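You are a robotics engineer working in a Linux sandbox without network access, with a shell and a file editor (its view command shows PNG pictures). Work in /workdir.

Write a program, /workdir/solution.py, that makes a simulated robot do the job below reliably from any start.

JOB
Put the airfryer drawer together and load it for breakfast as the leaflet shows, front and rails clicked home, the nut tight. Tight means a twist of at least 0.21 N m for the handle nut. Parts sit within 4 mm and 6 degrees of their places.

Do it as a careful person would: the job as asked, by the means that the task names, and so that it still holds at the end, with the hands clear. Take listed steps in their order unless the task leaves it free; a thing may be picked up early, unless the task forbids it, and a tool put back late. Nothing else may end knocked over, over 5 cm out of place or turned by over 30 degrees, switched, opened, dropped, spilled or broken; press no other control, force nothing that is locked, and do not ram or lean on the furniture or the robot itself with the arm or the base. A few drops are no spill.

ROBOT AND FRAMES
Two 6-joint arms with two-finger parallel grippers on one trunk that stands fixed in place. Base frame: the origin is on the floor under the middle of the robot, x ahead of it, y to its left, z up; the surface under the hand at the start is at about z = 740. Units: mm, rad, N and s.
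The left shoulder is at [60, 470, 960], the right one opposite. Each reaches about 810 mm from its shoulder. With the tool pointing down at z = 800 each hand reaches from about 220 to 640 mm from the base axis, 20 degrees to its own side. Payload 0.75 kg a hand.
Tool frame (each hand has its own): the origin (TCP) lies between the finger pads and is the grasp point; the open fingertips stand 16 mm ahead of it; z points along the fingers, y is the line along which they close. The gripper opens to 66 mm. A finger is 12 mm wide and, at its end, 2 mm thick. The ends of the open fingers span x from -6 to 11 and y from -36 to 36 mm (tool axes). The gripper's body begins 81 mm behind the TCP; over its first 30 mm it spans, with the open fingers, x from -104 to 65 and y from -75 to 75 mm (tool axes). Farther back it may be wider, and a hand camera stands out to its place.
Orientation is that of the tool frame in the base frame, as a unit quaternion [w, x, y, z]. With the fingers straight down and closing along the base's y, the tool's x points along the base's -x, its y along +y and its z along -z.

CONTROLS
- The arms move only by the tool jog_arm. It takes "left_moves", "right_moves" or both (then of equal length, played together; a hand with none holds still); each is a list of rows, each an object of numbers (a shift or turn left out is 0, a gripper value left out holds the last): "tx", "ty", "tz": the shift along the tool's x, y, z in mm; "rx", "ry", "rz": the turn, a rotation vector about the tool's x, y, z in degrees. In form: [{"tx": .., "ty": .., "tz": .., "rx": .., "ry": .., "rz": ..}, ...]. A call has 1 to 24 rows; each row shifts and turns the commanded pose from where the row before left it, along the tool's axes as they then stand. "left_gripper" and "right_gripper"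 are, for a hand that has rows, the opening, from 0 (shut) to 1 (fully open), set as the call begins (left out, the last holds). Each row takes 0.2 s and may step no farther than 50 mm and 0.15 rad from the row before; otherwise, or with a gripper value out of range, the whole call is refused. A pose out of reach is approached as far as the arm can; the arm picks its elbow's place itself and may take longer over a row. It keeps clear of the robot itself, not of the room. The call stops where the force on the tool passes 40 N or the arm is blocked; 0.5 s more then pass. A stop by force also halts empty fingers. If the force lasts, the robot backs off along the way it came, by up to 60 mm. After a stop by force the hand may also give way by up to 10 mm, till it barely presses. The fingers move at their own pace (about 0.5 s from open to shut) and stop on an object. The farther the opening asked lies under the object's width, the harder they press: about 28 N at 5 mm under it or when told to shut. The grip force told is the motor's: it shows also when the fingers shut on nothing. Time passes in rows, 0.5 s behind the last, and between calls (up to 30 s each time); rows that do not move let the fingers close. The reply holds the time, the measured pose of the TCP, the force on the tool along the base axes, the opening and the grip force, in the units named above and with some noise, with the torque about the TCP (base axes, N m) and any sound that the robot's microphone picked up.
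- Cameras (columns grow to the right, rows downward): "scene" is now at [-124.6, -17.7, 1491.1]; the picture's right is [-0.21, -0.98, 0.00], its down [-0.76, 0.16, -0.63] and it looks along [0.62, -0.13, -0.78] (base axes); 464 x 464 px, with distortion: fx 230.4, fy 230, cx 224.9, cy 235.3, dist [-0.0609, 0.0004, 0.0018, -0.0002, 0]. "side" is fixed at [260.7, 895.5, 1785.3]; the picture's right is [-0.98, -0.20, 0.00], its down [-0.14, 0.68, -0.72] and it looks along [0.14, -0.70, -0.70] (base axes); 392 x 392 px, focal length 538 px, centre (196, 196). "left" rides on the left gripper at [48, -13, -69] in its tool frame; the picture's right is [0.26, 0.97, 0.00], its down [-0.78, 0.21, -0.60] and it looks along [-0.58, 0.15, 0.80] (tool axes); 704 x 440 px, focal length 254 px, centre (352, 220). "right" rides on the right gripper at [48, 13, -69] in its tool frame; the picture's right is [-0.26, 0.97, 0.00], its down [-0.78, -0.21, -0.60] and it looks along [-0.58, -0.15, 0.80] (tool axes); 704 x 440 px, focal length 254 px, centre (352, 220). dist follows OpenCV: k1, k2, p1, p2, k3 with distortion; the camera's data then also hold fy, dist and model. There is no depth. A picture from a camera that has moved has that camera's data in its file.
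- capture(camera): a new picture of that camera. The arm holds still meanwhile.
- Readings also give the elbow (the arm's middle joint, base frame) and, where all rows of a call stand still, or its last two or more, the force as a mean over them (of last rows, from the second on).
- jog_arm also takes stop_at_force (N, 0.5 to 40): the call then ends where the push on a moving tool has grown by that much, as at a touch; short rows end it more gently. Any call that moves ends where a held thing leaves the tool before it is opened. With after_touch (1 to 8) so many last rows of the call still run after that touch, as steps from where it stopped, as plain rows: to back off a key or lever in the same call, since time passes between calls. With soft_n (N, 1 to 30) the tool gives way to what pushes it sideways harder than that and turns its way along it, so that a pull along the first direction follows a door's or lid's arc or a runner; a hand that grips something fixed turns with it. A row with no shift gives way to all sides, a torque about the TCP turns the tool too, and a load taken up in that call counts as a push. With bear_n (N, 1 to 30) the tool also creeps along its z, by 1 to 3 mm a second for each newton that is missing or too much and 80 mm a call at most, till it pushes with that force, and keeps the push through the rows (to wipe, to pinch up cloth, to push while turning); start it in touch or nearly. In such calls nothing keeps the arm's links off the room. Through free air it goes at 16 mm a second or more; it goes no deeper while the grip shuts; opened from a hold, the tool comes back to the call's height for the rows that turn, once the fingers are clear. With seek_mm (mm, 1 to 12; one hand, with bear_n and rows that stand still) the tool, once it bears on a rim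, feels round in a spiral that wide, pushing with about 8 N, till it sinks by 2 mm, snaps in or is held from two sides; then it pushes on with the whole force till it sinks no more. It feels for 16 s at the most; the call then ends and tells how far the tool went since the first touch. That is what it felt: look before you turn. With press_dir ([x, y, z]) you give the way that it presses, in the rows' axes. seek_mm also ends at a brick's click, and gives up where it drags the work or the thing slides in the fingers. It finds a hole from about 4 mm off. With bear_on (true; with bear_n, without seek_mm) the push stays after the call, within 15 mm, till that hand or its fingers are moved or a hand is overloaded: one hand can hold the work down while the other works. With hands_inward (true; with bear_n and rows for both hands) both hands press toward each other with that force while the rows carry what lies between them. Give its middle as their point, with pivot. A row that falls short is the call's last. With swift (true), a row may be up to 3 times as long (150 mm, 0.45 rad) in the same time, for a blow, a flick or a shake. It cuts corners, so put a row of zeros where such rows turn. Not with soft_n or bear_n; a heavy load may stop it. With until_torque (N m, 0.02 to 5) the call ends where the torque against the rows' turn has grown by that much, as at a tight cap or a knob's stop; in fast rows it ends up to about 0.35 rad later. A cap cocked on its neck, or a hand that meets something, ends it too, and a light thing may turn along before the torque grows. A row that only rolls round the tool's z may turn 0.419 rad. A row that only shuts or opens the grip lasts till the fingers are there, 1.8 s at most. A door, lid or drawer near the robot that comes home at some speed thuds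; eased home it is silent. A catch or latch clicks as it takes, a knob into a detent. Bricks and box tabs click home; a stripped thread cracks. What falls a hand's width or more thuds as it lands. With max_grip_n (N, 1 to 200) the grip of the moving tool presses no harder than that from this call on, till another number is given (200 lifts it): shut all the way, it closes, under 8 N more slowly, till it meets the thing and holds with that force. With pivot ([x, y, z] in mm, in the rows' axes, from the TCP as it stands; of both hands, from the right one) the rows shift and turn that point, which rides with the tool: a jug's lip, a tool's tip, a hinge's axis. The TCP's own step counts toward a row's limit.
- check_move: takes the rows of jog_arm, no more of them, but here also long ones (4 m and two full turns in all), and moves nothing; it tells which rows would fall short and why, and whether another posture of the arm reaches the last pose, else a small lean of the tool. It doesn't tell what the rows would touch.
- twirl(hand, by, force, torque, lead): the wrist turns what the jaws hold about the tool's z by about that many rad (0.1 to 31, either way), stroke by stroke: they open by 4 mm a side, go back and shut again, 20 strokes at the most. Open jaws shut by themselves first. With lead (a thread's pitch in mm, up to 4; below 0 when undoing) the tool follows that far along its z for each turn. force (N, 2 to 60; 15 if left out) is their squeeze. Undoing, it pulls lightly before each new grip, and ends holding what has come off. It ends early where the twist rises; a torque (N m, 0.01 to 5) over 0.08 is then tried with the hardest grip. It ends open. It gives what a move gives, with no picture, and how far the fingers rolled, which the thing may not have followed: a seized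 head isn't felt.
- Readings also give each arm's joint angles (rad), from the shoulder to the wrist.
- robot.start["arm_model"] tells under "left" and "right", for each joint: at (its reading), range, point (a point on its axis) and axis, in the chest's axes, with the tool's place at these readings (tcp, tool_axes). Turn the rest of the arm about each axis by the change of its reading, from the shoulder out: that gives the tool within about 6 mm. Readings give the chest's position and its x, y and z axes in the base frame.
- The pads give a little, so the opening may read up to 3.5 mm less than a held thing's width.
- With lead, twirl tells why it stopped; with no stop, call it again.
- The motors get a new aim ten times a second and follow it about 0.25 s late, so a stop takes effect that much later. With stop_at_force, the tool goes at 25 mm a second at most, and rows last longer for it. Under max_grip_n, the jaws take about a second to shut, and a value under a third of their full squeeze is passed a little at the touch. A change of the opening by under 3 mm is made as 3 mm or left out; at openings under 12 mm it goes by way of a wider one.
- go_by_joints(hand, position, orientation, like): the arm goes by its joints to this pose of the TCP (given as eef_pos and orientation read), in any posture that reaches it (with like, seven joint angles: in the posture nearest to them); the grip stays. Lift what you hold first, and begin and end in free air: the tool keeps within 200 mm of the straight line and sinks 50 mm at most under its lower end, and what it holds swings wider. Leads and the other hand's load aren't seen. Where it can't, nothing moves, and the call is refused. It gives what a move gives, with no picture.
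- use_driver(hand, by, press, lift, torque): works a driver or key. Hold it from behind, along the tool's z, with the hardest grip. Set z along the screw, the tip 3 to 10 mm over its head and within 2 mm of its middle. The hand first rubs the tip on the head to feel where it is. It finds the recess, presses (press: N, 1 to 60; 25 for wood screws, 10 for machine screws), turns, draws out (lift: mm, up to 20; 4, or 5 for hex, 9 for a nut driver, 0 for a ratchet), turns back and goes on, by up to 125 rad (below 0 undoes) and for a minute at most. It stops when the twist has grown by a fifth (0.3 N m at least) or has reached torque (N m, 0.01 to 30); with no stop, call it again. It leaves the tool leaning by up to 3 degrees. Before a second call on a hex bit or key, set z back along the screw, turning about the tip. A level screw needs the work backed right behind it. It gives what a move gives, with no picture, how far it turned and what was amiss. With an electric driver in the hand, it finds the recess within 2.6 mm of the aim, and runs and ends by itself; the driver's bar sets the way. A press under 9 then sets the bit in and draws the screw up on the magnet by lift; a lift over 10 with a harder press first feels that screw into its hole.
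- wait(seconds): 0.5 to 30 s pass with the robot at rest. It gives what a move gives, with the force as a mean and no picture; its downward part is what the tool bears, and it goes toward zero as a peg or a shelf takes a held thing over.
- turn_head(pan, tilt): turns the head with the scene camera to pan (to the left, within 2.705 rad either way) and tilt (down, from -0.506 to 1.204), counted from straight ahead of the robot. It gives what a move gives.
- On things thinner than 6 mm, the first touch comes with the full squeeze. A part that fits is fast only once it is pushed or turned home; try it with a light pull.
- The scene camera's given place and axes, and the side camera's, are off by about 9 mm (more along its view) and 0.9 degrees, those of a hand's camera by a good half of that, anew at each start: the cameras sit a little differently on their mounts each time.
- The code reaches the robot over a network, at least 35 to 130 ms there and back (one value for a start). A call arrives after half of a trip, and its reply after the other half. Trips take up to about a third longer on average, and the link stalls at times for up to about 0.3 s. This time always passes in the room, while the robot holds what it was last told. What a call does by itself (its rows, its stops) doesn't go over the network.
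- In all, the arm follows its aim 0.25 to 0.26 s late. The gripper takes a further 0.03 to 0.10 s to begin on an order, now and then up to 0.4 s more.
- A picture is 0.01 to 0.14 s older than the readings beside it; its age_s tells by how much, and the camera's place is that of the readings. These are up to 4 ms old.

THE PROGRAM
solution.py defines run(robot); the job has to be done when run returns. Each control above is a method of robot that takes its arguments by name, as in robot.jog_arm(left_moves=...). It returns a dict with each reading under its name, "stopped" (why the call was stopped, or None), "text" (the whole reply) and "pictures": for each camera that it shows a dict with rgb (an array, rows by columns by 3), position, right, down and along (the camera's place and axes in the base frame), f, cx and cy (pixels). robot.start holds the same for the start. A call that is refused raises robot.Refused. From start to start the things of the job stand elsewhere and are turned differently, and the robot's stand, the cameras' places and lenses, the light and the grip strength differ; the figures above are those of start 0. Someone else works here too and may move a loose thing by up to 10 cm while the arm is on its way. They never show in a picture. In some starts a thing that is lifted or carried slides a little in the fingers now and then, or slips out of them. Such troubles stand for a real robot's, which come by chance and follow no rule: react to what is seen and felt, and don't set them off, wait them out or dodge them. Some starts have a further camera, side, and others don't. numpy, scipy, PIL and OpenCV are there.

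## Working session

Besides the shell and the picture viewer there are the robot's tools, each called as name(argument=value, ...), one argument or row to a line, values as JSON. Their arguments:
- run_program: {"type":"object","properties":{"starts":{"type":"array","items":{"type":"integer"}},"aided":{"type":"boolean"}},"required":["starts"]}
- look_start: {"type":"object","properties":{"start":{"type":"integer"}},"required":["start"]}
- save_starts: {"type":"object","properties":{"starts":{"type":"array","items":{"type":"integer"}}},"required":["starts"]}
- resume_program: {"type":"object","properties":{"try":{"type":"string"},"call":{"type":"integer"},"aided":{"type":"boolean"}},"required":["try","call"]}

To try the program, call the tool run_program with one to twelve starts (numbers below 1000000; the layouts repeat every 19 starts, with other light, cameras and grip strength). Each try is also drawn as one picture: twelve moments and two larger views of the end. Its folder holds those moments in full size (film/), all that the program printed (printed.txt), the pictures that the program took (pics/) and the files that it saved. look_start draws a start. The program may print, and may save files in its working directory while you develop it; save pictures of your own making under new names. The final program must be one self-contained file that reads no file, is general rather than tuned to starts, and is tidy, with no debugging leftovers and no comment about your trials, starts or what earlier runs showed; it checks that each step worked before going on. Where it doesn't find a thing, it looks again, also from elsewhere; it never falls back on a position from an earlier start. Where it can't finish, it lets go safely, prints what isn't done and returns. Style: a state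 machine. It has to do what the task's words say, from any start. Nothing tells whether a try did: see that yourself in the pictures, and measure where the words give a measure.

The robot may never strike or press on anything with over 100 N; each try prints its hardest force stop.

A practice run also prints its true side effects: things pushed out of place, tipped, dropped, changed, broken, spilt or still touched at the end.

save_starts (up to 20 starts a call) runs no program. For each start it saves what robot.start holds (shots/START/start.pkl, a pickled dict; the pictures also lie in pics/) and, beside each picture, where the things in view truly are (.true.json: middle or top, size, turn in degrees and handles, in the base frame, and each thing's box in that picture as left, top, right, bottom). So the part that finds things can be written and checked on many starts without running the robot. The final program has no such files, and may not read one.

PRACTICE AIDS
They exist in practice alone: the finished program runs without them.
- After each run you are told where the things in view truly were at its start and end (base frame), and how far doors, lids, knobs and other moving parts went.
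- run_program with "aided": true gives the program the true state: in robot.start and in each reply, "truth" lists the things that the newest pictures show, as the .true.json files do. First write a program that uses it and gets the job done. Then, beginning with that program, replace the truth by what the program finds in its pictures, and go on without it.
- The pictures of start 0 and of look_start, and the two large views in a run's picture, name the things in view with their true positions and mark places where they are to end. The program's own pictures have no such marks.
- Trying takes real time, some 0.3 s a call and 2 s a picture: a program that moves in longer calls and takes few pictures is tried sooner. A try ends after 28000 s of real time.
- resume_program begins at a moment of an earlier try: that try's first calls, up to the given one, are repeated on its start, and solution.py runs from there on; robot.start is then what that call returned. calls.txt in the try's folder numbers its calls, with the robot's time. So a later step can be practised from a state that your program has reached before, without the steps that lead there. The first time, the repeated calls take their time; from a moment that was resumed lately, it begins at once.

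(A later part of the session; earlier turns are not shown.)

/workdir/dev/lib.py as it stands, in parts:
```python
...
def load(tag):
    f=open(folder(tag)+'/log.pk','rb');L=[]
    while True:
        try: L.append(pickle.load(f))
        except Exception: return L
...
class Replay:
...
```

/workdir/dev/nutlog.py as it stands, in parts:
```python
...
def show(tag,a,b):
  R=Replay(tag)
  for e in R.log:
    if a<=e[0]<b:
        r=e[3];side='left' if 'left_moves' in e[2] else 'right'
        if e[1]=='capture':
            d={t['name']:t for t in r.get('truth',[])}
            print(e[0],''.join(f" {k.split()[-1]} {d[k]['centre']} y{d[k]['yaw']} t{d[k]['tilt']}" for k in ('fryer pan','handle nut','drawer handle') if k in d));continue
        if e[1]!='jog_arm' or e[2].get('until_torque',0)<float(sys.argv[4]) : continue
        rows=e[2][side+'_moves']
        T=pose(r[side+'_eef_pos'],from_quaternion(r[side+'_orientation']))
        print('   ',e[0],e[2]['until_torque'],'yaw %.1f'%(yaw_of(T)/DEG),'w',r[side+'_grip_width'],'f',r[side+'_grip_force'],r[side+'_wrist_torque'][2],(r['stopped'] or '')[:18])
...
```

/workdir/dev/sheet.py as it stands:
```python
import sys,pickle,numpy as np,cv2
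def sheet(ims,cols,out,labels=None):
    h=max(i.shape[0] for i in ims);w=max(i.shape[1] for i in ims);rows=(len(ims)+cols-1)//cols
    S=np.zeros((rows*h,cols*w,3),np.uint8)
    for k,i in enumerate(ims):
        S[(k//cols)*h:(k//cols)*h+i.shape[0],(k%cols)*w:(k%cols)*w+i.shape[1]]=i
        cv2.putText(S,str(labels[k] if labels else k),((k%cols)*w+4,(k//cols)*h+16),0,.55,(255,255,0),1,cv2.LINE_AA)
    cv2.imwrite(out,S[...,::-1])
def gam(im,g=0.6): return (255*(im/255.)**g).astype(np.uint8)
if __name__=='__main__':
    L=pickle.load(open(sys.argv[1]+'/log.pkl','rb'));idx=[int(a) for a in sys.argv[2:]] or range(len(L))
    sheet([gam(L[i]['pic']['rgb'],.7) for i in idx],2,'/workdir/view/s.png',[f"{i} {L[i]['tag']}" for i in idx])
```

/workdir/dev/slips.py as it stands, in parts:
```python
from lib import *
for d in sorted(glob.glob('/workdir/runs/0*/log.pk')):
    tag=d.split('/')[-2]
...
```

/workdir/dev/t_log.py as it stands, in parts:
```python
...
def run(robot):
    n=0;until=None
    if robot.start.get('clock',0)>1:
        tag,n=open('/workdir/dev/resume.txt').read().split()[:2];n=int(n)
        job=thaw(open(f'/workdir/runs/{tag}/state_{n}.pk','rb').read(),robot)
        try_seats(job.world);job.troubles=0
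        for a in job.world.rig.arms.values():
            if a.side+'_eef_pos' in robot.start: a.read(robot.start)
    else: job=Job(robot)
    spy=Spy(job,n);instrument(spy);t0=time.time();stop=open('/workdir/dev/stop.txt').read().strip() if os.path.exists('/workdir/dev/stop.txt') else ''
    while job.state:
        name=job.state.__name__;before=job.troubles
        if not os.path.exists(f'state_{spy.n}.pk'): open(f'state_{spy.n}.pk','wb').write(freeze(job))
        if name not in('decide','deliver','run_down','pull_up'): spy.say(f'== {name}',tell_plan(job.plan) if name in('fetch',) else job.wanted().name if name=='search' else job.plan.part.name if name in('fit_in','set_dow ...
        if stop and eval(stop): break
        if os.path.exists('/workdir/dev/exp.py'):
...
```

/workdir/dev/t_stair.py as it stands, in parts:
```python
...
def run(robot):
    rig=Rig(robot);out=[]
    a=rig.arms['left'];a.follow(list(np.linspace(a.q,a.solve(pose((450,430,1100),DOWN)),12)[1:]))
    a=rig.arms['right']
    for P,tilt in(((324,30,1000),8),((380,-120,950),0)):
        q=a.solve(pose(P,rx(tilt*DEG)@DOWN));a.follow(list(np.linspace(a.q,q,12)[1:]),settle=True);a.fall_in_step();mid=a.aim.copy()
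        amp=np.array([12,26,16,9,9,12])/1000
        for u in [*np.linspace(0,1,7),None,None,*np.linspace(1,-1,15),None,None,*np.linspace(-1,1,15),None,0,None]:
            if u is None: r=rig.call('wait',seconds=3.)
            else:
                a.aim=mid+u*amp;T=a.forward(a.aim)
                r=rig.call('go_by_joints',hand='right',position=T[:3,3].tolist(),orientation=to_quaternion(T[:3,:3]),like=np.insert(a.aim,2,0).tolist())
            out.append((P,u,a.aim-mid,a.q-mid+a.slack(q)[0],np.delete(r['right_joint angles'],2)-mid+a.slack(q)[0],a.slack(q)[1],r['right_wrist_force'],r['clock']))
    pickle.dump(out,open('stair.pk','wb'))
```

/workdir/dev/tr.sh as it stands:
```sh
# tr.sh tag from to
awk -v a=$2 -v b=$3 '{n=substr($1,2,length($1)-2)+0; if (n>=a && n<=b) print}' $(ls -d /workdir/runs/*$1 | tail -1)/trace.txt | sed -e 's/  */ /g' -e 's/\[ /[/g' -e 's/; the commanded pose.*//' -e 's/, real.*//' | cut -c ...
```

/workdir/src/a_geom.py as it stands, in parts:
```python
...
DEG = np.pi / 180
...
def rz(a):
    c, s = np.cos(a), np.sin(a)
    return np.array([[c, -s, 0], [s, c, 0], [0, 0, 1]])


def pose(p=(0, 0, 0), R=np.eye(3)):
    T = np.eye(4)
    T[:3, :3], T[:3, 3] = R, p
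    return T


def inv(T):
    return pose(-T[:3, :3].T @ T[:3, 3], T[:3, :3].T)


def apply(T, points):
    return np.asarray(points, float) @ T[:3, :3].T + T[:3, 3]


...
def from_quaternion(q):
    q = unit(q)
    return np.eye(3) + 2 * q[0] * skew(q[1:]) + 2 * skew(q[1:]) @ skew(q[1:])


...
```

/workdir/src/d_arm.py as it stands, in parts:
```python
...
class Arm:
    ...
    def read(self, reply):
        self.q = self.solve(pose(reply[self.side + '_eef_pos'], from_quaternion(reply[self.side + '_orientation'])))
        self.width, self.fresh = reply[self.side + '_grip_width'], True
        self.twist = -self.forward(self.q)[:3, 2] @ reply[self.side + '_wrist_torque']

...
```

```bash
cd /workdir/dev; sh tr.sh 041_start207 925 1075 200 | grep -v "look" | head -70
```

```text
[926] sink -1:1.8,-0.9,4.0 -1:3.2,-1.0,4.0 -1:4.6,-0.8,4.1
[933] sink -1:1.9,-0.4,4.0 -1:3.5,-0.5,4.0 -1:4.7,-0.4,3.9
[940] sink -1:1.7,-0.6,3.9 -1:3.1,-0.6,4.0 -1:4.5,-0.5,4.2
[951] !! push_home: the rail did not click home
[951] == recover (1655 s
[954] == think_again (1660 s
[954] == fit_in rail (1660 s
[956] vagueness 8.24
[959] == insert (1669 s
[970] sink 19:-0.6,-0.4,0.1 16:0.1,-1.1,1.9 13:0.4,-0.4,0.8 10:-0.8,-0.9,-1.3 7:-1.2,-0.3,-1.7 4:-1.1,-0.3,-1.4 1:-0.9,-0.2,1.4 -2:-0.6,0.1,4.1
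[971] == push_home (1681 s
[977] sink -1:-1.1,-2.1,-2.2 -1:-2.5,-2.1,-2.1 -1:-2.8,-1.1,-1.7
[996] == release (1718 s
[998] == check (1727 s
[1000] sits rail [-0. 0.6 -0.5] rot[0.1 -0.1 -0.8]
[1000] == fetch rail cost 0.3 right tilt 0 at [0. 0. 11.] final (1727 s
[1014] closed 10.0 [0.5 0. -0.3] rot[0. 0.1 0. ]
[1015] jog_arm: stopped in row 8 (right hand): the held thing left the tool
[1015] !! fetch: the right hand was stopped in lifting: stopped in row 8 (right hand): the held thing left the tool
[1015] == recover (1759 s
[1016] !! recover: the rail has left the fingers
[1016] == recover (1759 s
[1017] == search rail (1762 s
[1020] == fetch rail cost 1.7 right tilt 0 at [40. 0. 11.] final (1766 s
[1031] closed 10.0 [0.4 0. 0.4] rot[0. -0.1 -0. ]
[1033] == fit_in rail (1791 s
[1036] vagueness 0.70
[1036] == insert (1802 s
[1042] sink 19:-0.4,0.6,2.7 16:-1.0,0.8,2.7 13:-1.1,0.9,5.6
[1044] == insert (1814 s
[1055] sink 19:0.0,-1.0,0.1 16:-0.9,0.2,0.9 13:-1.0,0.1,3.4 10:-0.4,-0.6,0.7 7:0.1,-0.8,0.5 4:-0.4,-0.4,2.6 1:-0.8,-0.1,5.5
[1056] == push_home (1827 s
[1059] sink -1:-1.4,-0.5,6.3 -1:-3.2,-0.4,5.6 -1:-4.4,-0.5,5.8
[1061] jog_arm: None snap
[1063] == release (1836 s
[1065] == check (1841 s
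[1066] sits rail [-0.2 -0.5 -0. ] rot[0.2 -0.1 -0.1]
[1066] == fetch spit cost 4.7 right tilt -20 at [0. -20. 0.5] final (1841 s
[1075] closed 21.2 [-0.9 -0. -0.3] rot[-0. -0.1 0. ]
```

```bash
cd /workdir/dev; export OMP_NUM_THREADS=1 OPENBLAS_NUM_THREADS=1 PYTHONPATH=.:$PYTHONPATH; sh tr.sh 041_start207 900 1002 220 | grep -v vagueness | sed -e 's/board:[0-9./]* //; s/mould:[0-9./]* //g; s/spit:[0-9./]* //g; s/handle:[0-9./]* //; s/nut:[0-9./]* //; s/plate:[0-9./]* //; s/grip.*//' ; cat > tmp.py <<'E'
from lib import *
R=Replay('041_start207')
last=None
for n,c,a,r,S in R.log:
    T=r.get('truth',[]);pan=[t for t in T if t['name']=='fryer pan']
    if not pan or not 915<n<1020: continue
    P=pose(np.array(pan[0]['centre'])-[0,0,41],rz(pan[0]['yaw']*DEG))@pose((-11.5,0,0))
    t=[(tuple(np.round(apply(inv(P),x['centre'])-[0,0,79]).astype(int).tolist()),round(x['yaw']-pan[0]['yaw']),x['tilt']) for x in T if x['name']=='notched rail' and np.linalg.norm(apply(inv(P),x['centre']))<160]+[(pan[0]['centre'],pan[0]['tilt'])]
    if t!=last: print(n,c[:3],a.get('bear_n',''),t);last=t
E
python3 tmp.py
```

```text
[900] look l rail:0.73/124 seat [-5.1 1.3 34.8] rot[0.9 0.3 -0. ] 
[902] look r pan:0.76/48 front:0.78/27 rail:0.79/59 rail:0.78/46 seat [-7.3 1.5 36.8] rot[1.3 1.5 0.4]
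[903] look l rail:0.73/122 seat [-7.2 1.3 36.5] rot[1.3 1.4 0.4] 
[903] == insert (1609 s
[907] look r pan:0.76/48 front:0.78/27 rail:0.80/59 rail:0.77/46 seat [-0. -1.2 23.1] rot[-0.1 0.2 -0.4]
[908] look l rail:0.73/122 seat [0.7 -1.1 22.8] rot[-0.2 -0.3 -0.4] 
[910] look r pan:0.76/48 front:0.78/27 rail:0.79/58 rail:0.77/46 seat [-1.3 0.7 22.7] rot[0.1 0.6 0.1]
[911] look l rail:0.74/122 seat [-1.2 0.6 22.4] rot[-0. 0.3 0.1] 
[913] look r pan:0.77/48 front:0.77/27 rail:0.80/59 rail:0.77/45 seat [-0.2 0.4 23.3] rot[-0.2 0.3 0.3]
[914] look l rail:0.74/122 seat [-0.3 -0.1 22.7] rot[-0.1 0.1 0.3] 
[922] sink 20:-0.2,-0.7,0.2 17:0.4,-0.6,0.6 14:-0.3,-0.8,-0.6 11:-0.8,-0.5,-1.0 8:-0.2,-0.6,1.3 5:-0.5,-0.4,-0.8 2:-0.4,-0.4,1.7 -1:-0.1,-0.3,4.3
[923] look l rail:0.79/123 seat [-1.5 -0.8 4.1] rot[-1.1 -1.8 -0. ] 
[923] == push_home (1627 s
[926] sink -1:1.8,-0.9,4.0 -1:3.2,-1.0,4.0 -1:4.6,-0.8,4.1
[927] look l rail:0.80/126 seat [-2.7 -0.4 3.4] rot[0. -0.3 0.1] 
[930] look l rail:0.79/126 seat [-1.7 -0.6 3.3] rot[-0.6 -0. -0. ] 
[933] sink -1:1.9,-0.4,4.0 -1:3.5,-0.5,4.0 -1:4.7,-0.4,3.9
[934] look l rail:0.80/122 seat [-2.5 -0.5 3.1] rot[-0.3 -0.5 0. ] 
[937] look l rail:0.79/124 seat [-1.2 -0.7 2.2] rot[-1.2 -0.5 -0.2] 
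[940] sink -1:1.7,-0.6,3.9 -1:3.1,-0.6,4.0 -1:4.5,-0.5,4.2
[941] look l rail:0.79/123 seat [-2. -0.6 3.8] rot[0.2 0.3 -0.1] 
[944] look l rail:0.53/123 seat [0.7 -1.3 -0.4] rot[-0.4 -2. 1.8] 
[946] look r pan:0.63/46 front:0.83/35 rail:0.81/51 rail:0.83/35 seat [-0.8 -0.5 2.6] rot[-1.1 -0.7 -0.3]
[947] look l rail:0.78/109 seat [-0.8 -0.8 2.9] rot[-0.9 -0.8 -0.3] 
[950] look r pan:0.69/60 front:0.82/35 rail:0.83/41 rail:0.83/35 seat [-2.8 -0.8 17.4] rot[-0.2 -0.9 0. ]
[951] look l rail:0.46/109 seat [-2.2 -0.3 17.5] rot[-0.5 -0.8 -0.1] 
[951] !! push_home: the rail did not click home
[951] == recover (1655 s
[952] look l rail:0.78/109 seat [-1.8 -0. 16.9] rot[1.6 -1.9 0.2] 
[954] look l rail:0.76/109 seat [-2.9 0.8 43.2] rot[1.6 -1.4 0.3] 
[954] == think_again (1660 s
[954] == fit_in rail (1660 s
[956] look l rail:0.77/125 seat [-0.2 2.9 42.5] rot[0.6 -0.3 0.3] 
[958] look r pan:0.65/64 front:0.80/37 rail:0.80/51 rail:0.77/29 seat [-0.9 2.6 43.4] rot[0.7 0.3 0.3]
[959] look l rail:0.77/125 seat [-1. 2.5 43. ] rot[0.6 0.3 0.3] 
[959] == insert (1669 s
[961] look r pan:0.66/63 front:0.82/37 rail:0.81/46 rail:0.78/31 seat [-0.3 0.6 22.6] rot[0.1 0. 0.1]
[962] look l rail:0.80/125 seat [-0.4 0.3 22.4] rot[0.3 -0.1 0.3] 
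[970] sink 19:-0.6,-0.4,0.1 16:0.1,-1.1,1.9 13:0.4,-0.4,0.8 10:-0.8,-0.9,-1.3 7:-1.2,-0.3,-1.7 4:-1.1,-0.3,-1.4 1:-0.9,-0.2,1.4 -2:-0.6,0.1,4.1
[971] look l rail:0.77/125 seat [-2. -0.5 2.8] rot[-0.6 -0.2 -0. ] 
[971] == push_home (1681 s
[974] look l rail:0.54/126 seat [1.6 -1.2 -0.9] rot[0.1 -4.5 1.2] 
[977] sink -1:-1.1,-2.1,-2.2 -1:-2.5,-2.1,-2.1 -1:-2.8,-1.1,-1.7
[978] look l rail:0.59/109 seat [11.2 -3.4 -5.2] rot[0.5 0.6 0.2] 
[981] look l rail:0.55/113 seat [21.1 -1.5 -5.3] rot[4.5 -7. -0.8] 
[985] look l rail:0.52/110 seat [30.5 1.6 -1. ] rot[0.1 2.5 0.1] 
[988] look l rail:0.72/49 seat [38.4 2.7 -37. ] rot[0.6 9. 1.1] 
[990] look r pan:0.52/48 front:0.56/35 rail:0.32/45 seat [35.1 -8.1 -42.1] rot[0.2 6.7 1.3]
[991] look l rail:0.71/46 seat [39.5 2. -37.3] rot[0.8 8.2 1.9] 
[995] look r pan:0.58/56 front:0.60/37 rail:0.57/47 seat [35.5 18.3 -0.5] rot[1.3 5.9 2.9]
[996] look l rail:0.43/74 seat [44.4 7.1 -21.2] rot[1.4 6.3 1.5] 
[996] == release (1718 s
[998] == check (1727 s
[999] look r pan:0.48/41 front:0.66/37 rail:0.45/69 
[1000] look l rail:0.65/98 
[1000] sits rail [-0. 0.6 -0.5] rot[0.1 -0.1 -0.8]
[1000] == fetch rail cost 0.3 right tilt 0 at [0. 0. 11.] final (1727 s
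916 jog  [((2, 79, 16), 180, 2), ([420.0, -10.0, 789.0], 0)]
917 jog  [((2, 79, 12), 180, 2), ([420.0, -10.0, 789.0], 0)]
918 jog  [((1, 79, 9), 180, 2), ([420.0, -10.0, 789.0], 0)]
919 jog  [((2, 79, 8), 180, 2), ([420.0, -10.0, 789.0], 0)]
920 jog  [((0, 79, 3), 180, 2), ([420.0, -11.0, 789.0], 0)]
922 jog  [((0, 79, 2), 180, 1), ([420.0, -11.0, 789.0], 0)]
924 jog  [((0, 79, 1), 180, 0), ([420.0, -11.0, 789.0], 0)]
928 jog 18.0 [((0, 78, 1), 180, 0), ([422.0, -11.0, 789.0], 0)]
929 go_  [((-1, 78, 2), 180, 0), ([422.0, -11.0, 789.0], 0)]
932 jog  [((-1, 78, 1), 180, 0), ([422.0, -11.0, 789.0], 0)]
935 jog 21.0 [((1, 78, 1), 180, 0), ([424.0, -11.0, 789.0], 0)]
938 jog  [((1, 78, 2), 180, 1), ([424.0, -11.0, 789.0], 0)]
942 jog 23.0 [((1, 80, 1), 180, 0), ([425.0, -11.0, 789.0], 0)]
943 go_  [((1, 78, 2), 180, 0), ([426.0, -11.0, 789.0], 0)]
945 jog  [((1, 78, 2), 180, 1), ([426.0, -11.0, 789.0], 0)]
948 jog  [((-1, 80, 16), 180, 3), ([425.0, -11.0, 789.0], 0)]
950 cap  [((-1, 79, 16), 180, 3), ([425.0, -11.0, 789.0], 0)]
953 jog  [((-1, 80, 42), 181, 3), ([425.0, -11.0, 789.0], 0)]
955 jog  [((3, 83, 41), 181, 2), ([425.0, -11.0, 789.0], 0)]
957 jog  [((1, 82, 42), 181, 2), ([425.0, -11.0, 789.0], 0)]
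960 jog  [((2, 80, 21), 180, 1), ([425.0, -11.0, 789.0], 0)]
963 jog  [((2, 79, 18), 180, 1), ([425.0, -11.0, 789.0], 0)]
964 jog  [((2, 79, 17), 180, 1), ([425.0, -11.0, 789.0], 0)]
965 jog  [((3, 79, 13), 180, 1), ([425.0, -11.0, 789.0], 0)]
966 jog  [((2, 79, 8), 180, 1), ([425.0, -11.0, 789.0], 0)]
967 jog  [((1, 79, 5), 180, 1), ([425.0, -11.0, 789.0], 0)]
968 jog  [((1, 78, 2), 180, 1), ([426.0, -11.0, 789.0], 0)]
969 jog  [((1, 79, 2), 180, 0), ([426.0, -11.0, 789.0], 0)]
970 jog  [((1, 79, 1), 180, 0), ([426.0, -11.0, 789.0], 0)]
972 jog 18.0 [((0, 79, 1), 180, 0), ([427.0, -12.0, 789.0], 0)]
975 jog  [((0, 79, 3), 180, 2), ([427.0, -12.0, 789.0], 0)]
977 jog  [((1, 80, 3), 180, 2), ([428.0, -12.0, 789.0], 0)]
979 jog 21.0 [((0, 79, 1), 180, 0), ([430.0, -13.0, 789.0], 0)]
982 jog  [((3, 78, 20), 181, 5), ([430.0, -13.0, 789.0], 0)]
983 jog  [((3, 78, 21), 181, 5), ([430.0, -13.0, 789.0], 0)]
984 jog  [((-1, 80, 21), 181, 5), ([430.0, -13.0, 789.0], 0)]
985 cap  [((-1, 81, 21), 181, 5), ([430.0, -13.0, 789.0], 0)]
986 jog 23.0 [((1, 81, 12), 182, 0), ([430.0, -13.0, 789.0], 0)]
987 go_  [((1, 81, 12), 182, 1), ([430.0, -13.0, 789.0], 0)]
989 jog  [((0, 80, 12), 182, 1), ([431.0, -13.0, 789.0], 0)]
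991 cap  [((0, 80, 12), 182, 0), ([431.0, -13.0, 789.0], 0)]
992 jog  [((2, 82, 30), 182, 1), ([431.0, -13.0, 789.0], 0)]
993 cap  [((1, 81, 30), 182, 1), ([431.0, -13.0, 789.0], 0)]
994 jog  [((3, 85, 28), 182, 2), ([431.0, -13.0, 789.0], 0)]
997 jog  [((1, 89, -66), 179, 0), ([431.0, -13.0, 789.0], 0)]
```

```bash
cd /workdir/dev; export OMP_NUM_THREADS=1 OPENBLAS_NUM_THREADS=1 PYTHONPATH=.:$PYTHONPATH; cat clicks.py; python3 clicks.py 041 | cut -c1-200
```

```text
import glob,re,sys
for f in sorted(glob.glob('/workdir/runs/0[34]*/trace.txt')):
    if f.split('/')[-2][:3]<sys.argv[1]: continue
    L=open(f).read().split('\n');out=[]
    for i,l in enumerate(L):
        if '== push_home' in l:
            m=re.search(r'(front|rail):\S+ .*?seat \[(.*?)\] rot\[(.*?)\]',L[i-1]+'')
            if not m: continue
            j=i+1;n=0;heard=False
            early=any('snap' in x for x in L[i-4:i])
            while j<len(L) and '==' not in L[j]:
                n+='look' in L[j];heard|='snap' in L[j];j+=1
            s=[float(x) for x in m[2].split()];r=[float(x) for x in m[3].split()]
            name='rail' if 'rail:' in L[i-1].split('seat')[0].split()[-1] else 'front'
            out.append(f"{name[0]}(x{s[0]:.1f} z{s[2]:.1f} p{r[1]:.1f} {'E' if early else n if heard else 'NO'})")
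    print(f.split('/')[-2][-8:],' '.join(out))
start200 
start203 f(x-0.9 z-2.8 p0.4 E) r(x0.4 z5.4 p-0.4 2) r(x-0.6 z0.1 p2.3 1)
start204 f(x-3.0 z1.3 p0.9 E) r(x0.7 z2.2 p-0.4 1) r(x-0.4 z2.3 p-0.3 1)
start206 
start207 f(x-2.3 z1.9 p0.1 1) r(x-1.5 z4.1 p-1.8 NO) r(x-2.0 z2.8 p-0.2 NO) r(x-0.6 z6.0 p1.5 2)
start208 f(x-0.0 z-0.8 p-0.4 E) r(x-1.6 z3.3 p1.4 NO) r(x-0.1 z1.6 p-0.3 1) r(x-0.7 z2.0 p0.8 1)
start209 f(x-2.6 z1.8 p-0.0 1) r(x0.5 z3.2 p1.1 2) r(x-0.5 z1.6 p0.5 1)
start214 f(x0.8 z1.0 p0.0 1) r(x0.9 z2.9 p-2.3 2) r(x-2.6 z3.4 p2.0 NO) r(x-0.4 z1.9 p-0.1 1)
start215 f(x-0.9 z0.1 p0.1 E) r(x1.8 z1.6 p-0.8 1) r(x-0.4 z1.5 p-0.1 1)
start216 f(x-1.5 z1.6 p-0.1 1) r(x0.5 z3.3 p-1.1 2) r(x0.2 z2.1 p-0.4 1)
start217 f(x-0.5 z-0.3 p0.4 E) r(x-1.2 z1.4 p0.6 1) r(x-0.4 z1.6 p0.6 1)
start218 f(x3.7 z0.8 p-1.2 1) r(x0.3 z2.1 p-0.2 1) r(x-0.3 z2.1 p0.1 1)
```

```bash
cd /workdir/dev; export OMP_NUM_THREADS=1 OPENBLAS_NUM_THREADS=1 PYTHONPATH=.:$PYTHONPATH; cat > bears.py <<'E'
from lib import *
def relrail(T,side_pos):
    pan=[t for t in T if t['name']=='fryer pan'];rl=[x for x in T if x['name']=='notched rail']
    if not pan or not rl: return None
    P=pose(np.array(pan[0]['centre'])-[0,0,41],rz(pan[0]['yaw']*DEG))@pose((-11.5,0,0))
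    x=min(rl,key=lambda x:np.linalg.norm(np.array(x['centre'])-side_pos))
    d=apply(inv(P),x['centre']);d[1]=abs(d[1])
    return P,f"{np.round(d-[0,78.5,79]).astype(int)}t{x['tilt']}".replace('  ',' ')
for d in sorted(glob.glob('/workdir/runs/0*/log.pk')):
    tag=d.split('/')[-2]
    if tag[:3]<sys.argv[1]: continue
    L=load(tag);prev={}
    for k,(n,c,a,r,S) in enumerate(L):
        if 'bear_n' in a and a['bear_n']>=17 and 'seek_mm' not in a:
            side='left' if 'left_moves' in a else 'right';p0=np.array(prev[side]);p1=np.array(r[side+'_eef_pos'])
            A=relrail(L[k-1][3].get('truth',[]),p0);B=relrail(r.get('truth',[]),p1)
            if A and B and np.linalg.norm(p1[:2]-A[0][:2,3])<105:
                Rr=A[0][:3,:3].T;Rt=from_quaternion(r[side+'_orientation'])
                print(tag[-3:],n,side[0],a['bear_n'],'z',np.round(Rr@Rt[:,2],2),'mv',np.round(Rr@(p1-p0),1),'F',np.round(Rr@r[side+'_wrist_force']).astype(int),A[1],B[1],'pan',np.round(Rr@(B[0]-A[0])[:3,3])[:2],r.get('heard') or '')
        for s in('left','right'):
            if s+'_eef_pos' in r: prev[s]=r[s+'_eef_pos']
E
python3 bears.py 041 | sed -e 's/  */ /g' -e 's/\[ /[/g'
```

```text
203 1023 l 18.0 z [0.55 0.01 -0.84] mv [1.7 0.3 -2.8] F [-7 -4 19] [-1 0 1]t0 [0 -1 0]t0 pan [0. 0.] snap
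203 1087 r 18.0 z [0.28 -0.06 -0.96] mv [-0.1 0.3 -1.2] F [8 -8 19] [1 1 1]t1 [1 1 0]t0 pan [0. 0.] snap
204 834 l 18.0 z [0.62 0. -0.78] mv [1. 0.5 -1.6] F [-12 -7 19] [-1 0 1]t0 [0 1 0]t0 pan [0. 0.] snap
204 886 r 18.0 z [0.02 0.02 -1. ] mv [0.4 0.1 -1.3] F [4 -4 20] [-1 0 1]t0 [0 0 0]t0 pan [0. 0.] snap
207 928 l 18.0 z [0.49 -0.02 -0.87] mv [2.1 2.3 -1.4] F [-5 -3 17] [0 0 1]t0 [0 0 1]t0 pan [0. 2.] 
207 935 l 21.0 z [0.52 0. -0.85] mv [3. 1.9 -2. ] F [-6 -4 18] [-1 0 1]t0 [1 0 1]t0 pan [0. 2.] 
207 942 l 23.0 z [0.54 0.03 -0.84] mv [3.7 2.3 -4.3] F [-4 -2 15] [1 0 2]t1 [1 1 1]t0 pan [0. 1.] 
207 972 l 18.0 z [0.53 0.01 -0.85] mv [2.8 1.5 -3.1] F [-6 -2 18] [1 0 1]t0 [0 0 1]t0 pan [1. 1.] 
207 979 l 21.0 z [0.61 -0.08 -0.79] mv [8. 1.9 -12.1] F [-16 -14 13] [1 1 3]t2 [0 1 1]t0 pan [1. 2.] 
207 986 l 23.0 z [0.55 -0.02 -0.83] mv [2.9 1.3 -8.8] F [2 3 9] [-1 3 21]t5 [1 3 12]t0 pan [0. 0.] 
207 1061 r 18.0 z [0. -0.04 -1. ] mv [0.3 -0.2 -1.6] F [-2 0 19] [0 0 1]t1 [1 0 0]t0 pan [0. 0.] snap
208 806 l 18.0 z [-0.51 0.06 -0.86] mv [-0.8 0.9 -0.9] F [4 -5 20] [-2 0 3]t2 [-3 0 1]t2 pan [0. 0.] 
208 813 l 21.0 z [-0.51 0.05 -0.86] mv [-0.5 0.7 -0.7] F [11 -18 22] [-4 0 2]t2 [-4 0 2]t2 pan [-0. 1.] 
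208 820 l 23.0 z [-0.5 0.04 -0.86] mv [-0.9 0.9 -1. ] F [6 -6 23] [-5 0 2]t2 [-6 0 1]t2 pan [0. 0.] 
208 867 l 18.0 z [-0.5 0.05 -0.86] mv [-0.3 0.6 -1.3] F [9 -7 19] [-1 1 1]t0 [-1 1 0]t0 pan [0. 0.] snap
208 917 l 18.0 z [-0. 0.03 -1. ] mv [0.3 -0.2 -1. ] F [5 -6 20] [-1 0 1]t0 [0 1 0]t0 pan [0. 0.] snap
209 920 l 18.0 z [0.35 0.01 -0.94] mv [4.3 0.7 -1.7] F [-27 0 19] [0 0 1]t0 [0 0 0]t0 pan [3. 0.] snap
209 965 r 18.0 z [-0.02 -0.01 -1. ] mv [0.1 0.4 -1.2] F [3 -6 19] [-1 0 1]t0 [0 -1 0]t0 pan [0. 0.] snap
214 919 r 18.0 z [0.05 -0.01 -1. ] mv [0. -0.6 -4.1] F [8 12 21] [0 0 3]t3 [0 0 0]t0 pan [0. 0.] snap
214 982 l 18.0 z [0.02 -0. -1. ] mv [-0.4 0.1 -0.3] F [-4 0 20] [-3 0 2]t2 [-3 -1 2]t2 pan [0. 0.] 
214 989 l 21.0 z [0.04 0.01 -1. ] mv [-0.2 0.5 -1. ] F [-1 -2 21] [-3 0 3]t2 [-4 -1 2]t2 pan [0. 0.] 
214 996 l 23.0 z [0.05 0.01 -1. ] mv [-0.6 0.3 -0.9] F [1 -3 24] [-4 0 3]t2 [-4 -1 2]t2 pan [0. 0.] 
214 1029 l 18.0 z [0.09 -0.01 -1. ] mv [-0.6 0.2 -0.8] F [1 -2 21] [-1 0 2]t1 [-1 0 1]t0 pan [0. 0.] 
215 885 l 18.0 z [0.53 0. -0.85] mv [0.5 0.4 -1.6] F [-12 -3 20] [0 0 1]t0 [0 0 0]t0 pan [0. 0.] snap
215 930 r 18.0 z [0.03 -0.02 -1. ] mv [0.2 -0.1 -1.2] F [1 -3 20] [0 -1 1]t0 [0 1 0]t0 pan [0. 1.] snap
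216 818 l 18.0 z [0.69 -0.04 -0.72] mv [1.6 1.2 -1.3] F [-7 -4 18] [0 0 2]t1 [1 1 1]t0 pan [0. 0.] 
216 867 r 18.0 z [0.03 0. -1. ] mv [0.4 -0.2 -1.2] F [0 0 21] [0 0 1]t0 [0 0 0]t0 pan [0. 0.] snap
217 832 r 18.0 z [-0.18 -0.02 -0.98] mv [0.1 0.1 -1.1] F [8 9 20] [0 -1 1]t0 [0 0 0]t0 pan [0. 0.] snap
217 880 l 18.0 z [-0.16 -0. -0.99] mv [0.2 0.1 -1. ] F [7 -3 20] [0 0 1]t0 [0 0 0]t0 pan [0. 0.] snap
218 862 r 18.0 z [-0.02 -0. -1. ] mv [-0.2 0.4 -1.1] F [2 2 19] [0 0 1]t0 [0 1 0]t0 pan [0. 0.] snap
218 901 l 18.0 z [-0.04 -0.02 -1. ] mv [0.2 -0.4 -1.1] F [14 -7 18] [-1 0 1]t0 [0 -1 0]t0 pan [0. 0.] snap
```

```bash
cd /workdir/dev; export OMP_NUM_THREADS=1 OPENBLAS_NUM_THREADS=1 PYTHONPATH=.:$PYTHONPATH; F='s/board:[0-9./]* //; s/mould:[0-9./]* //g; s/spit:[0-9./]* //g; s/handle:[0-9./]* //; s/nut:[0-9./]* //; s/plate:[0-9./]* //; s/grip.*//'; sh tr.sh 041_start208 790 822 220 | grep -v vagueness | sed -e "$F"; sh tr.sh 041_start214 966 997 220 | grep -v vagueness | sed -e "$F"; cat > rl.py <<'E'
from lib import *
R=Replay(sys.argv[1]);last=None
for n,c,a,r,S in R.log:
    T=r.get('truth',[]);pan=[t for t in T if t['name']=='fryer pan']
    if not pan or not int(sys.argv[2])<=n<=int(sys.argv[3]): continue
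    P=pose(np.array(pan[0]['centre'])-[0,0,41],rz(pan[0]['yaw']*DEG))@pose((-11.5,0,0))
    t=[(tuple(np.round(apply(inv(P),x['centre'])-[0,0,79]).astype(int).tolist()),round(x['yaw']-pan[0]['yaw']),x['tilt']) for x in T if x['name']=='notched rail' and np.linalg.norm(apply(inv(P),x['centre']))<160]+[pan[0]['centre']]
    if t!=last: print(n,c[:3],a.get('bear_n',''),t);last=t
E
python3 rl.py 041_start208 790 822; python3 rl.py 041_start214 966 997
```

```text
[791] look r pan:0.79/52 rail:0.80/67 seat [-0.8 -0.1 22.6] rot[-0. -0.1 0.4]
[792] look l rail:0.81/152 seat [-0.7 -0.9 22.7] rot[-0.1 0. 0.5] 
[800] sink 20:0.1,-0.1,0.0 17:0.8,-1.4,-3.1 14:0.3,-0.3,0.1 11:-1.4,0.9,2.1 8:-0.4,0.1,0.6 5:-0.9,0.5,1.4 2:-1.4,0.5,2.8 -1:-1.8,0.4,4.1
[801] look l rail:0.79/153 seat [-1.6 -0.7 3.3] rot[-0. 1.4 -0.5] 
[801] == push_home (1464 s
[804] sink -1:-1.6,-0.2,4.5 -1:-3.3,-0.1,4.4 -1:-4.6,-0.1,4.5
[805] look l rail:0.77/151 seat [-1.5 -0.9 3.4] rot[0.2 1.3 -0.4] 
[808] look l rail:0.79/149 seat [-2.6 -0.7 3.2] rot[0.5 1.5 -0.6] 
[811] sink -1:-1.6,-0.4,4.3 -1:-3.5,-0.2,4.0 -1:-4.9,-0.2,4.0
[812] look l rail:0.79/150 seat [-2.9 -0.7 3.2] rot[0.6 1.5 -0.5] 
[815] look l rail:0.77/146 seat [-3.8 -0.5 2.7] rot[0.3 2.2 -0.3] 
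[818] sink -1:-1.5,-0.6,3.4 -1:-3.1,-0.8,3.6 -1:-4.6,-0.8,3.4
[819] look l rail:0.79/147 seat [-3.8 -1. 3.1] rot[0.1 1.5 -0.3] 
[822] look l rail:0.76/148 seat [-4.7 -0.8 3.3] rot[0.1 1.5 -0.5] 
[967] look r pan:0.80/53 front:0.84/28 rail:0.79/54 rail:0.81/62 seat [-0. -0.9 22.8] rot[-0.2 -0.1 0.1]
[968] look l rail:0.82/94 seat [-0.1 -1. 22.9] rot[0. 0.1 0.2] 
[976] sink 20:0.2,-0.8,-2.0 17:-0.3,0.2,1.3 14:0.7,-0.6,-1.1 11:0.3,-0.4,1.7 8:-0.3,0.4,1.4 5:-0.6,-0.1,0.7 2:-1.1,-0.1,2.9 -1:-2.5,0.3,4.6
[977] look l rail:0.82/94 seat [-2.6 0.2 3.4] rot[0.7 2. -0.3] 
[977] == push_home (1713 s
[980] sink -1:-0.9,0.1,4.1 -1:-2.5,-0.0,3.8 -1:-4.0,-0.0,3.8
[981] look l rail:0.84/96 seat [-2.9 0. 2.7] rot[0.3 1.2 -0.1] 
[984] look l rail:0.83/97 seat [-3.7 0.2 2.9] rot[0.5 2.3 -0.3] 
[987] sink -1:-1.9,0.0,3.6 -1:-3.6,0.1,3.6 -1:-4.3,-0.4,4.2
[988] look l rail:0.83/97 seat [-3.5 -0.2 3.2] rot[0.5 2.3 -0. ] 
[991] look l rail:0.83/100 seat [-4.2 0.2 3. ] rot[0.9 2.4 -0.3] 
[994] sink -1:-2.6,0.1,4.1 -1:-4.2,0.2,4.2 -1:-4.2,0.1,4.3
[995] look l rail:0.82/100 seat [-4.3 -0.2 2.8] rot[0.7 2.2 -0. ] 
790 jog  [((-2, 79, 22), 1, 0), [381.0, 23.0, 789.0]]
793 jog  [((0, 78, 19), 1, 0), [381.0, 23.0, 789.0]]
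794 jog  [((0, 77, 13), 1, 0), [381.0, 23.0, 789.0]]
795 jog  [((0, 78, 13), 1, 0), [381.0, 23.0, 789.0]]
796 jog  [((-2, 79, 12), 1, 1), [381.0, 23.0, 789.0]]
797 jog  [((-2, 79, 8), 1, 1), [381.0, 23.0, 789.0]]
798 jog  [((-2, 79, 6), 0, 1), [381.0, 23.0, 789.0]]
799 jog  [((-2, 79, 4), 0, 1), [381.0, 23.0, 789.0]]
800 jog  [((-2, 79, 3), 0, 2), [381.0, 23.0, 789.0]]
803 jog  [((-3, 79, 3), 0, 2), [381.0, 23.0, 789.0]]
804 jog  [((-2, 79, 3), 0, 2), [381.0, 23.0, 789.0]]
806 jog 18.0 [((-3, 79, 1), 0, 2), [381.0, 23.0, 790.0]]
807 go_  [((-4, 79, 2), 0, 2), [381.0, 23.0, 789.0]]
808 cap  [((-4, 79, 3), 0, 2), [381.0, 23.0, 789.0]]
810 jog  [((-4, 79, 2), 0, 2), [381.0, 23.0, 789.0]]
813 jog 21.0 [((-4, 79, 2), 0, 2), [381.0, 22.0, 789.0]]
814 go_  [((-5, 79, 3), 0, 2), [381.0, 22.0, 789.0]]
818 jog  [((-5, 79, 2), 1, 2), [381.0, 22.0, 789.0]]
820 jog 23.0 [((-6, 78, 1), 0, 2), [381.0, 22.0, 790.0]]
821 go_  [((-6, 78, 3), 0, 2), [381.0, 22.0, 789.0]]
966 jog  [((-1, -79, 22), 0, 1), ((0, 78, 0), -180, 0), [419.0, 4.0, 789.0]]
969 jog  [((0, -79, 17), 0, 1), ((0, 78, 0), -180, 0), [419.0, 4.0, 789.0]]
970 jog  [((-1, -78, 18), 0, 1), ((0, 78, 0), -180, 0), [419.0, 4.0, 789.0]]
971 jog  [((0, -79, 12), 0, 1), ((0, 78, 0), -180, 0), [419.0, 4.0, 789.0]]
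973 jog  [((0, -78, 9), 0, 1), ((0, 78, 0), -180, 0), [419.0, 4.0, 789.0]]
974 jog  [((-1, -78, 5), 0, 1), ((0, 78, 0), -180, 0), [419.0, 4.0, 789.0]]
975 jog  [((-1, -78, 4), 0, 1), ((0, 78, 0), -180, 0), [419.0, 4.0, 789.0]]
976 jog  [((-3, -79, 3), 0, 2), ((0, 78, 0), -180, 0), [419.0, 4.0, 789.0]]
978 jog  [((-3, -79, 2), 0, 2), ((0, 78, 0), -180, 0), [419.0, 4.0, 789.0]]
982 jog 18.0 [((-3, -78, 2), 0, 2), ((0, 78, 0), -180, 0), [419.0, 4.0, 789.0]]
985 jog  [((-4, -78, 3), 0, 2), ((0, 78, 0), -180, 0), [419.0, 4.0, 789.0]]
986 jog  [((-4, -78, 2), 0, 2), ((0, 78, 0), -180, 0), [419.0, 4.0, 789.0]]
987 jog  [((-3, -79, 3), 0, 2), ((0, 78, 0), -180, 0), [419.0, 4.0, 789.0]]
989 jog 21.0 [((-4, -78, 2), 0, 2), ((0, 78, 0), -180, 0), [419.0, 4.0, 789.0]]
991 cap  [((-4, -78, 3), 0, 2), ((0, 78, 0), -180, 0), [419.0, 4.0, 789.0]]
992 jog  [((-6, -78, 3), 0, 2), ((0, 78, 0), -180, 0), [419.0, 4.0, 789.0]]
994 jog  [((-4, -79, 3), 0, 2), ((0, 78, 0), -180, 0), [419.0, 4.0, 789.0]]
996 jog 23.0 [((-4, -78, 2), 0, 2), ((0, 78, 0), -180, 0), [419.0, 4.0, 789.0]]
997 go_  [((-5, -78, 2), 0, 2), ((0, 78, 0), -180, 0), [419.0, 4.0, 789.0]]
```

```bash
cd /workdir/dev; for s in 203 204 207 208 209 214 215 216 217 218; do echo -n "$s: "; grep firm ../runs/041_start$s/trace.txt | awk '{printf "%s/%s/%s ", $3,$5,$7}' | cut -d' ' -f6-24; grep JUDGE ../runs/041_start$s/trace.txt | cut -c1-110; done; grep -n "def shows" -A28 ../src/f_sight.py; grep -n "COLOURS" -A14 ../src/f_sight.py | head -40
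```

```text
203: 0.04/-0.2/-0.6 0.07/-0.7/-0.6 0.05/-1.2/-0.7 0.02/-1.5/0.1 0.03/-1.8/-0.6 0.06/-2.2/-0.6 0.02/-2.6/-1.2 0.02/-3.1/-1.8 0.03/-3.5/-2.5 0.07/-4.0/-3.3 0.27/-4.4/-3.6 0.15/-4.7/-3.9 0.20/-4.7/-4.0 0.12/-4.7/-4.0 0.34/-4.6/-3.6 0.22/-4.5/-4.1 0.18/-4.7/-4.0 0.17/-4.6/-4.0 0.21/-4.7/-4.1
[1296] JUDGE 14/14 seen, worst 2.0 
204: 0.02/-0.7/-0.6 0.00/-1.0/0.8 0.12/-1.5/0.3 0.09/-2.0/-0.1 0.01/-2.4/-0.7 0.03/-2.8/-0.7 -0.01/-3.1/-1.1 0.02/-3.4/-2.4 0.04/-3.8/-3.3 0.04/-4.2/-3.7 0.03/-4.6/-3.8 0.42/-4.9/-4.0 0.34/-5.0/-4.0 0.32/-5.1/-4.0 0.35/-5.1/-4.0 0.34/-4.9/-4.1 0.34/-5.0/-4.1 0.34/-5.0/-4.2 0.34/-5.0/-4.3
[1084] JUDGE 14/14 seen, worst 4.2 handle[-2 -4  0]y-5t0
207: 0.05/-0.6/0.0 0.02/-1.0/-0.4 0.09/-1.4/0.2 0.00/-1.8/-0.1 0.02/-2.2/-0.6 -0.00/-2.6/0.7 -0.02/-2.9/-1.5 0.09/-3.3/-1.9 0.02/-3.8/-2.1 0.06/-4.3/-2.5 0.38/-4.6/-4.3 0.31/-4.9/-4.6 0.30/-4.8/-4.6 0.32/-4.9/-4.7 0.24/-4.8/-4.6 0.11/-4.8/-4.5 0.19/-4.9/-4.5 0.12/-5.0/-4.6 0.21/-4.9/-4.6
[1233] JUDGE 14/14 seen, worst 66.9 handle[-2 -2  0]y-5t0 plate[4 2 0]y0t0 mould[4 1 0]y0t0 mould[4 1 0]y0t0 m
208: 0.07/-0.7/0.5 0.06/-1.0/1.1 0.04/-1.5/0.1 0.04/-1.8/-0.4 0.00/-2.2/-0.3 0.10/-2.5/-0.1 0.08/-2.5/-1.0 -0.00/-2.9/-2.3 0.04/-3.5/-2.6 0.06/-3.7/-3.4 0.27/-4.4/-3.7 0.34/-5.2/-3.4 0.34/-5.3/-3.4 0.49/-5.1/-3.4 0.34/-5.2/-3.3 0.34/-5.0/-3.3 0.34/-5.1/-3.3 0.38/-5.0/-3.3 0.34/-5.1/-3.3
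[1109] JUDGE 14/14 seen, worst 1.9 
209: 0.02/-1.0/-0.1 0.03/-1.3/-0.1 0.06/-1.7/-0.1 0.02/-1.9/0.1 0.03/-2.2/0.5 0.04/-2.6/0.6 0.08/-2.9/-1.0 0.06/-3.4/-1.4 0.10/-3.7/-1.6 0.01/-4.1/-2.0 0.25/-4.5/-2.2 0.34/-4.8/-2.3 0.34/-4.9/-2.4 0.34/-5.1/-2.4 0.34/-5.1/-2.4 0.34/-5.1/-2.4 0.34/-5.2/-2.4 0.34/-5.1/-2.4 0.34/-5.0/-2.4
[1145] JUDGE 14/14 seen, worst 2.5 
214: 0.08/-0.9/0.5 0.07/-1.2/-0.1 0.03/-1.4/-0.8 0.03/-1.8/0.5 -0.00/-2.1/0.4 0.04/-2.3/-0.3 0.09/-2.6/-0.9 0.01/-2.9/-1.2 0.06/-3.5/-1.8 0.07/-4.0/-2.1 0.34/-4.8/-2.8 0.01/-4.5/-2.9 0.34/-5.1/-2.7 0.34/-4.9/-2.8 0.34/-5.0/-2.9 0.34/-5.1/-2.8 0.34/-5.2/-2.8 0.34/-5.2/-2.7 0.34/-5.2/-2.8
[1250] JUDGE 14/14 seen, worst 3.0 handle[-3 -1  0]y-3t0
215: 0.06/-0.8/-0.1 0.02/-1.3/-0.4 0.07/-1.6/-0.2 0.05/-1.9/-0.1 0.05/-2.4/0.1 0.06/-2.8/-0.1 0.10/-3.3/-1.1 0.01/-3.6/-1.4 0.03/-4.0/-2.0 0.05/-4.4/-3.0 0.18/-4.8/-3.5 0.34/-5.2/-3.5 0.34/-5.0/-3.4 0.34/-5.0/-3.4 0.52/-5.0/-3.6 0.42/-5.0/-3.7 0.34/-5.1/-3.5 0.34/-5.0/-3.4 0.34/-5.1/-3.5
[1100] JUDGE 14/14 seen, worst 3.0 handle[-3 -1  0]y-4t0
216: 0.03/-0.7/-0.4 0.04/-1.2/-0.6 0.06/-1.7/-0.2 0.05/-2.0/-0.8 0.07/-2.5/-0.7 0.04/-3.0/-0.5 0.08/-3.3/-1.8 0.04/-3.7/-1.8 0.10/-4.1/-2.4 0.08/-4.5/-2.8 0.42/-4.8/-3.1 0.40/-5.1/-3.3 0.34/-5.1/-3.2 0.20/-5.1/-3.3 0.34/-5.0/-3.3 0.41/-5.0/-3.4 0.34/-5.0/-3.3 0.34/-5.0/-3.2 0.34/-5.0/-3.2
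[1063] JUDGE 14/14 seen, worst 2.0 
217: 0.06/-0.6/-0.1 0.03/-1.0/-0.5 0.07/-1.3/-0.5 -0.00/-1.6/-0.3 0.07/-2.0/0.6 0.07/-2.1/0.3 -0.03/-2.4/-0.7 0.01/-2.8/-2.2 0.07/-3.3/-2.8 -0.01/-3.7/-3.0 0.30/-4.3/-3.7 0.43/-4.6/-3.8 0.34/-4.8/-3.6 0.17/-4.8/-3.7 0.34/-4.9/-3.6 0.34/-4.8/-3.6 0.34/-4.8/-3.6 0.34/-5.0/-3.6 0.29/-4.8/-3.6
[1085] JUDGE 14/14 seen, worst 2.7 
218: 0.01/-1.1/0.6 0.03/-1.5/0.2 0.03/-1.9/0.2 -0.00/-2.1/0.4 0.01/-2.5/0.2 0.05/-2.8/0.5 0.01/-3.1/1.2 0.01/-3.4/0.4 -0.00/-3.8/-0.0 0.00/-4.1/-0.5 0.42/-4.6/-1.4 0.34/-5.0/-1.4 0.34/-4.9/-1.2 0.34/-5.0/-1.2 0.34/-5.0/-1.5 0.34/-4.9/-1.3 0.34/-4.9/-1.5 0.34/-4.9/-1.6 0.34/-4.9/-1.6
[1100] JUDGE 14/14 seen, worst 2.6 
54:    def shows(self, colour, uv, slack=0):
55-        """Whether there is a colour at pixels, or within slack of them."""
56-        if (colour, slack) not in self._masks:
57-            rgb = (self.smooth + 2) / self.camera.white
58-            mask = COLOURS[colour](rgb.mean(2), np.log(rgb[..., 0] / rgb[..., 1]), np.log(rgb[..., 1] / rgb[..., 2]))
59-            if colour == 'grey':
60-                mask &= self.gaps.min(0) < 9
61-            self._masks[colour, slack] = cv2.dilate(mask.astype(np.uint8), np.ones((2 * slack + 1,) * 2)) > 0
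62-        pixel = np.clip(uv + .5, 0, self.size - 1).astype(int)
63-        return self._masks[colour, slack][pixel[..., 1], pixel[..., 0]]
64-
65-    def edges_across(self, uv, normal, tone, reach):
66-        """For each pixel, the places along its normal where an edge crosses, and how clear each is."""
67-        s = np.arange(-reach - 1, reach + 1.01, .5)
68-        profile = 0
69-        for aside in (-1.5, 0, 1.5):
70-            p = ((uv + aside * normal[:, ::-1] * [-1, 1])[:, None] + s[:, None] * normal[:, None]).astype(np.float32)
71-            profile = profile + cv2.remap(self.smooth, p, None, cv2.INTER_LINEAR, borderMode=cv2.BORDER_REPLICATE) / 3
72-        step = profile[:, 2:] - profile[:, :-2]
73-        light = step.mean(2)
74-        hue = np.linalg.norm(step - light[..., None], axis=2)
75-        g = np.hypot(np.where(light * tone[:, None] > 0, .3 * light, light), .8 * hue)
76-        before, here, after = g[:, :-2], g[:, 1:-1], g[:, 2:]
77-        place = s[2:-2] + .5 * np.clip(.5 * (before - after) / np.minimum(before - 2 * here + after, -1e-6), -.5, .5)
78-        contrast = here / (self.grain + .04 * profile[:, 2:-2].mean(2))
79-        return place, ((here > before) & (here >= after)) * contrast ** 2 / (1 + contrast ** 2)
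80-
81-    @property
82-    def gaps(self):
6:COLOURS = {'dark': lambda light, red, yellow: (light < .58) & (np.hypot(red, yellow) < .2),
7-           'black': lambda light, red, yellow: (light < .33) & (np.hypot(red, yellow) < .25),
8-           'charcoal': lambda light, red, yellow: (light < .38) & (np.hypot(red + .03, yellow + .05) < .11),
9-           'slate': lambda light, red, yellow: (light < .95) & (np.hypot(red + .03, yellow + .06) < .1),
10-           'grey': lambda light, red, yellow: np.hypot(red + .02, yellow + .03) < .13,
11-           'red': lambda light, red, yellow: (red > .6) & (yellow < .33),
12-           'pink': lambda light, red, yellow: (red > .3) & (red < .65) & (yellow > -.02) & (yellow < .25),
13-           'orange': lambda light, red, yellow: (red > .4) & (yellow > .42),
14-           'teal': lambda light, red, yellow: red < -.45}
15-
16-
17-class Picture:
18-    def __init__(self, data, camera):
19-        self.camera, self.rgb = camera, np.asarray(data['rgb'])
20-        self.smooth = cv2.GaussianBlur(self.rgb.astype(np.float32), (0, 0), .6)
--
58:            mask = COLOURS[colour](rgb.mean(2), np.log(rgb[..., 0] / rgb[..., 1]), np.log(rgb[..., 1] / rgb[..., 2]))
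59-            if colour == 'grey':
60-                mask &= self.gaps.min(0) < 9
61-            self._masks[colour, slack] = cv2.dilate(mask.astype(np.uint8), np.ones((2 * slack + 1,) * 2)) > 0
62-        pixel = np.clip(uv + .5, 0, self.size - 1).astype(int)
63-        return self._masks[colour, slack][pixel[..., 1], pixel[..., 0]]
64-
65-    def edges_across(self, uv, normal, tone, reach):
66-        """For each pixel, the places along its normal where an edge crosses, and how clear each is."""
67-        s = np.arange(-reach - 1, reach + 1.01, .5)
68-        profile = 0
69-        for aside in (-1.5, 0, 1.5):
70-            p = ((uv + aside * normal[:, ::-1] * [-1, 1])[:, None] + s[:, None] * normal[:, None]).astype(np.float32)
71-            profile = profile + cv2.remap(self.smooth, p, None, cv2.INTER_LINEAR, borderMode=cv2.BORDER_REPLICATE) / 3
72-        step = profile[:, 2:] - profile[:, :-2]
```

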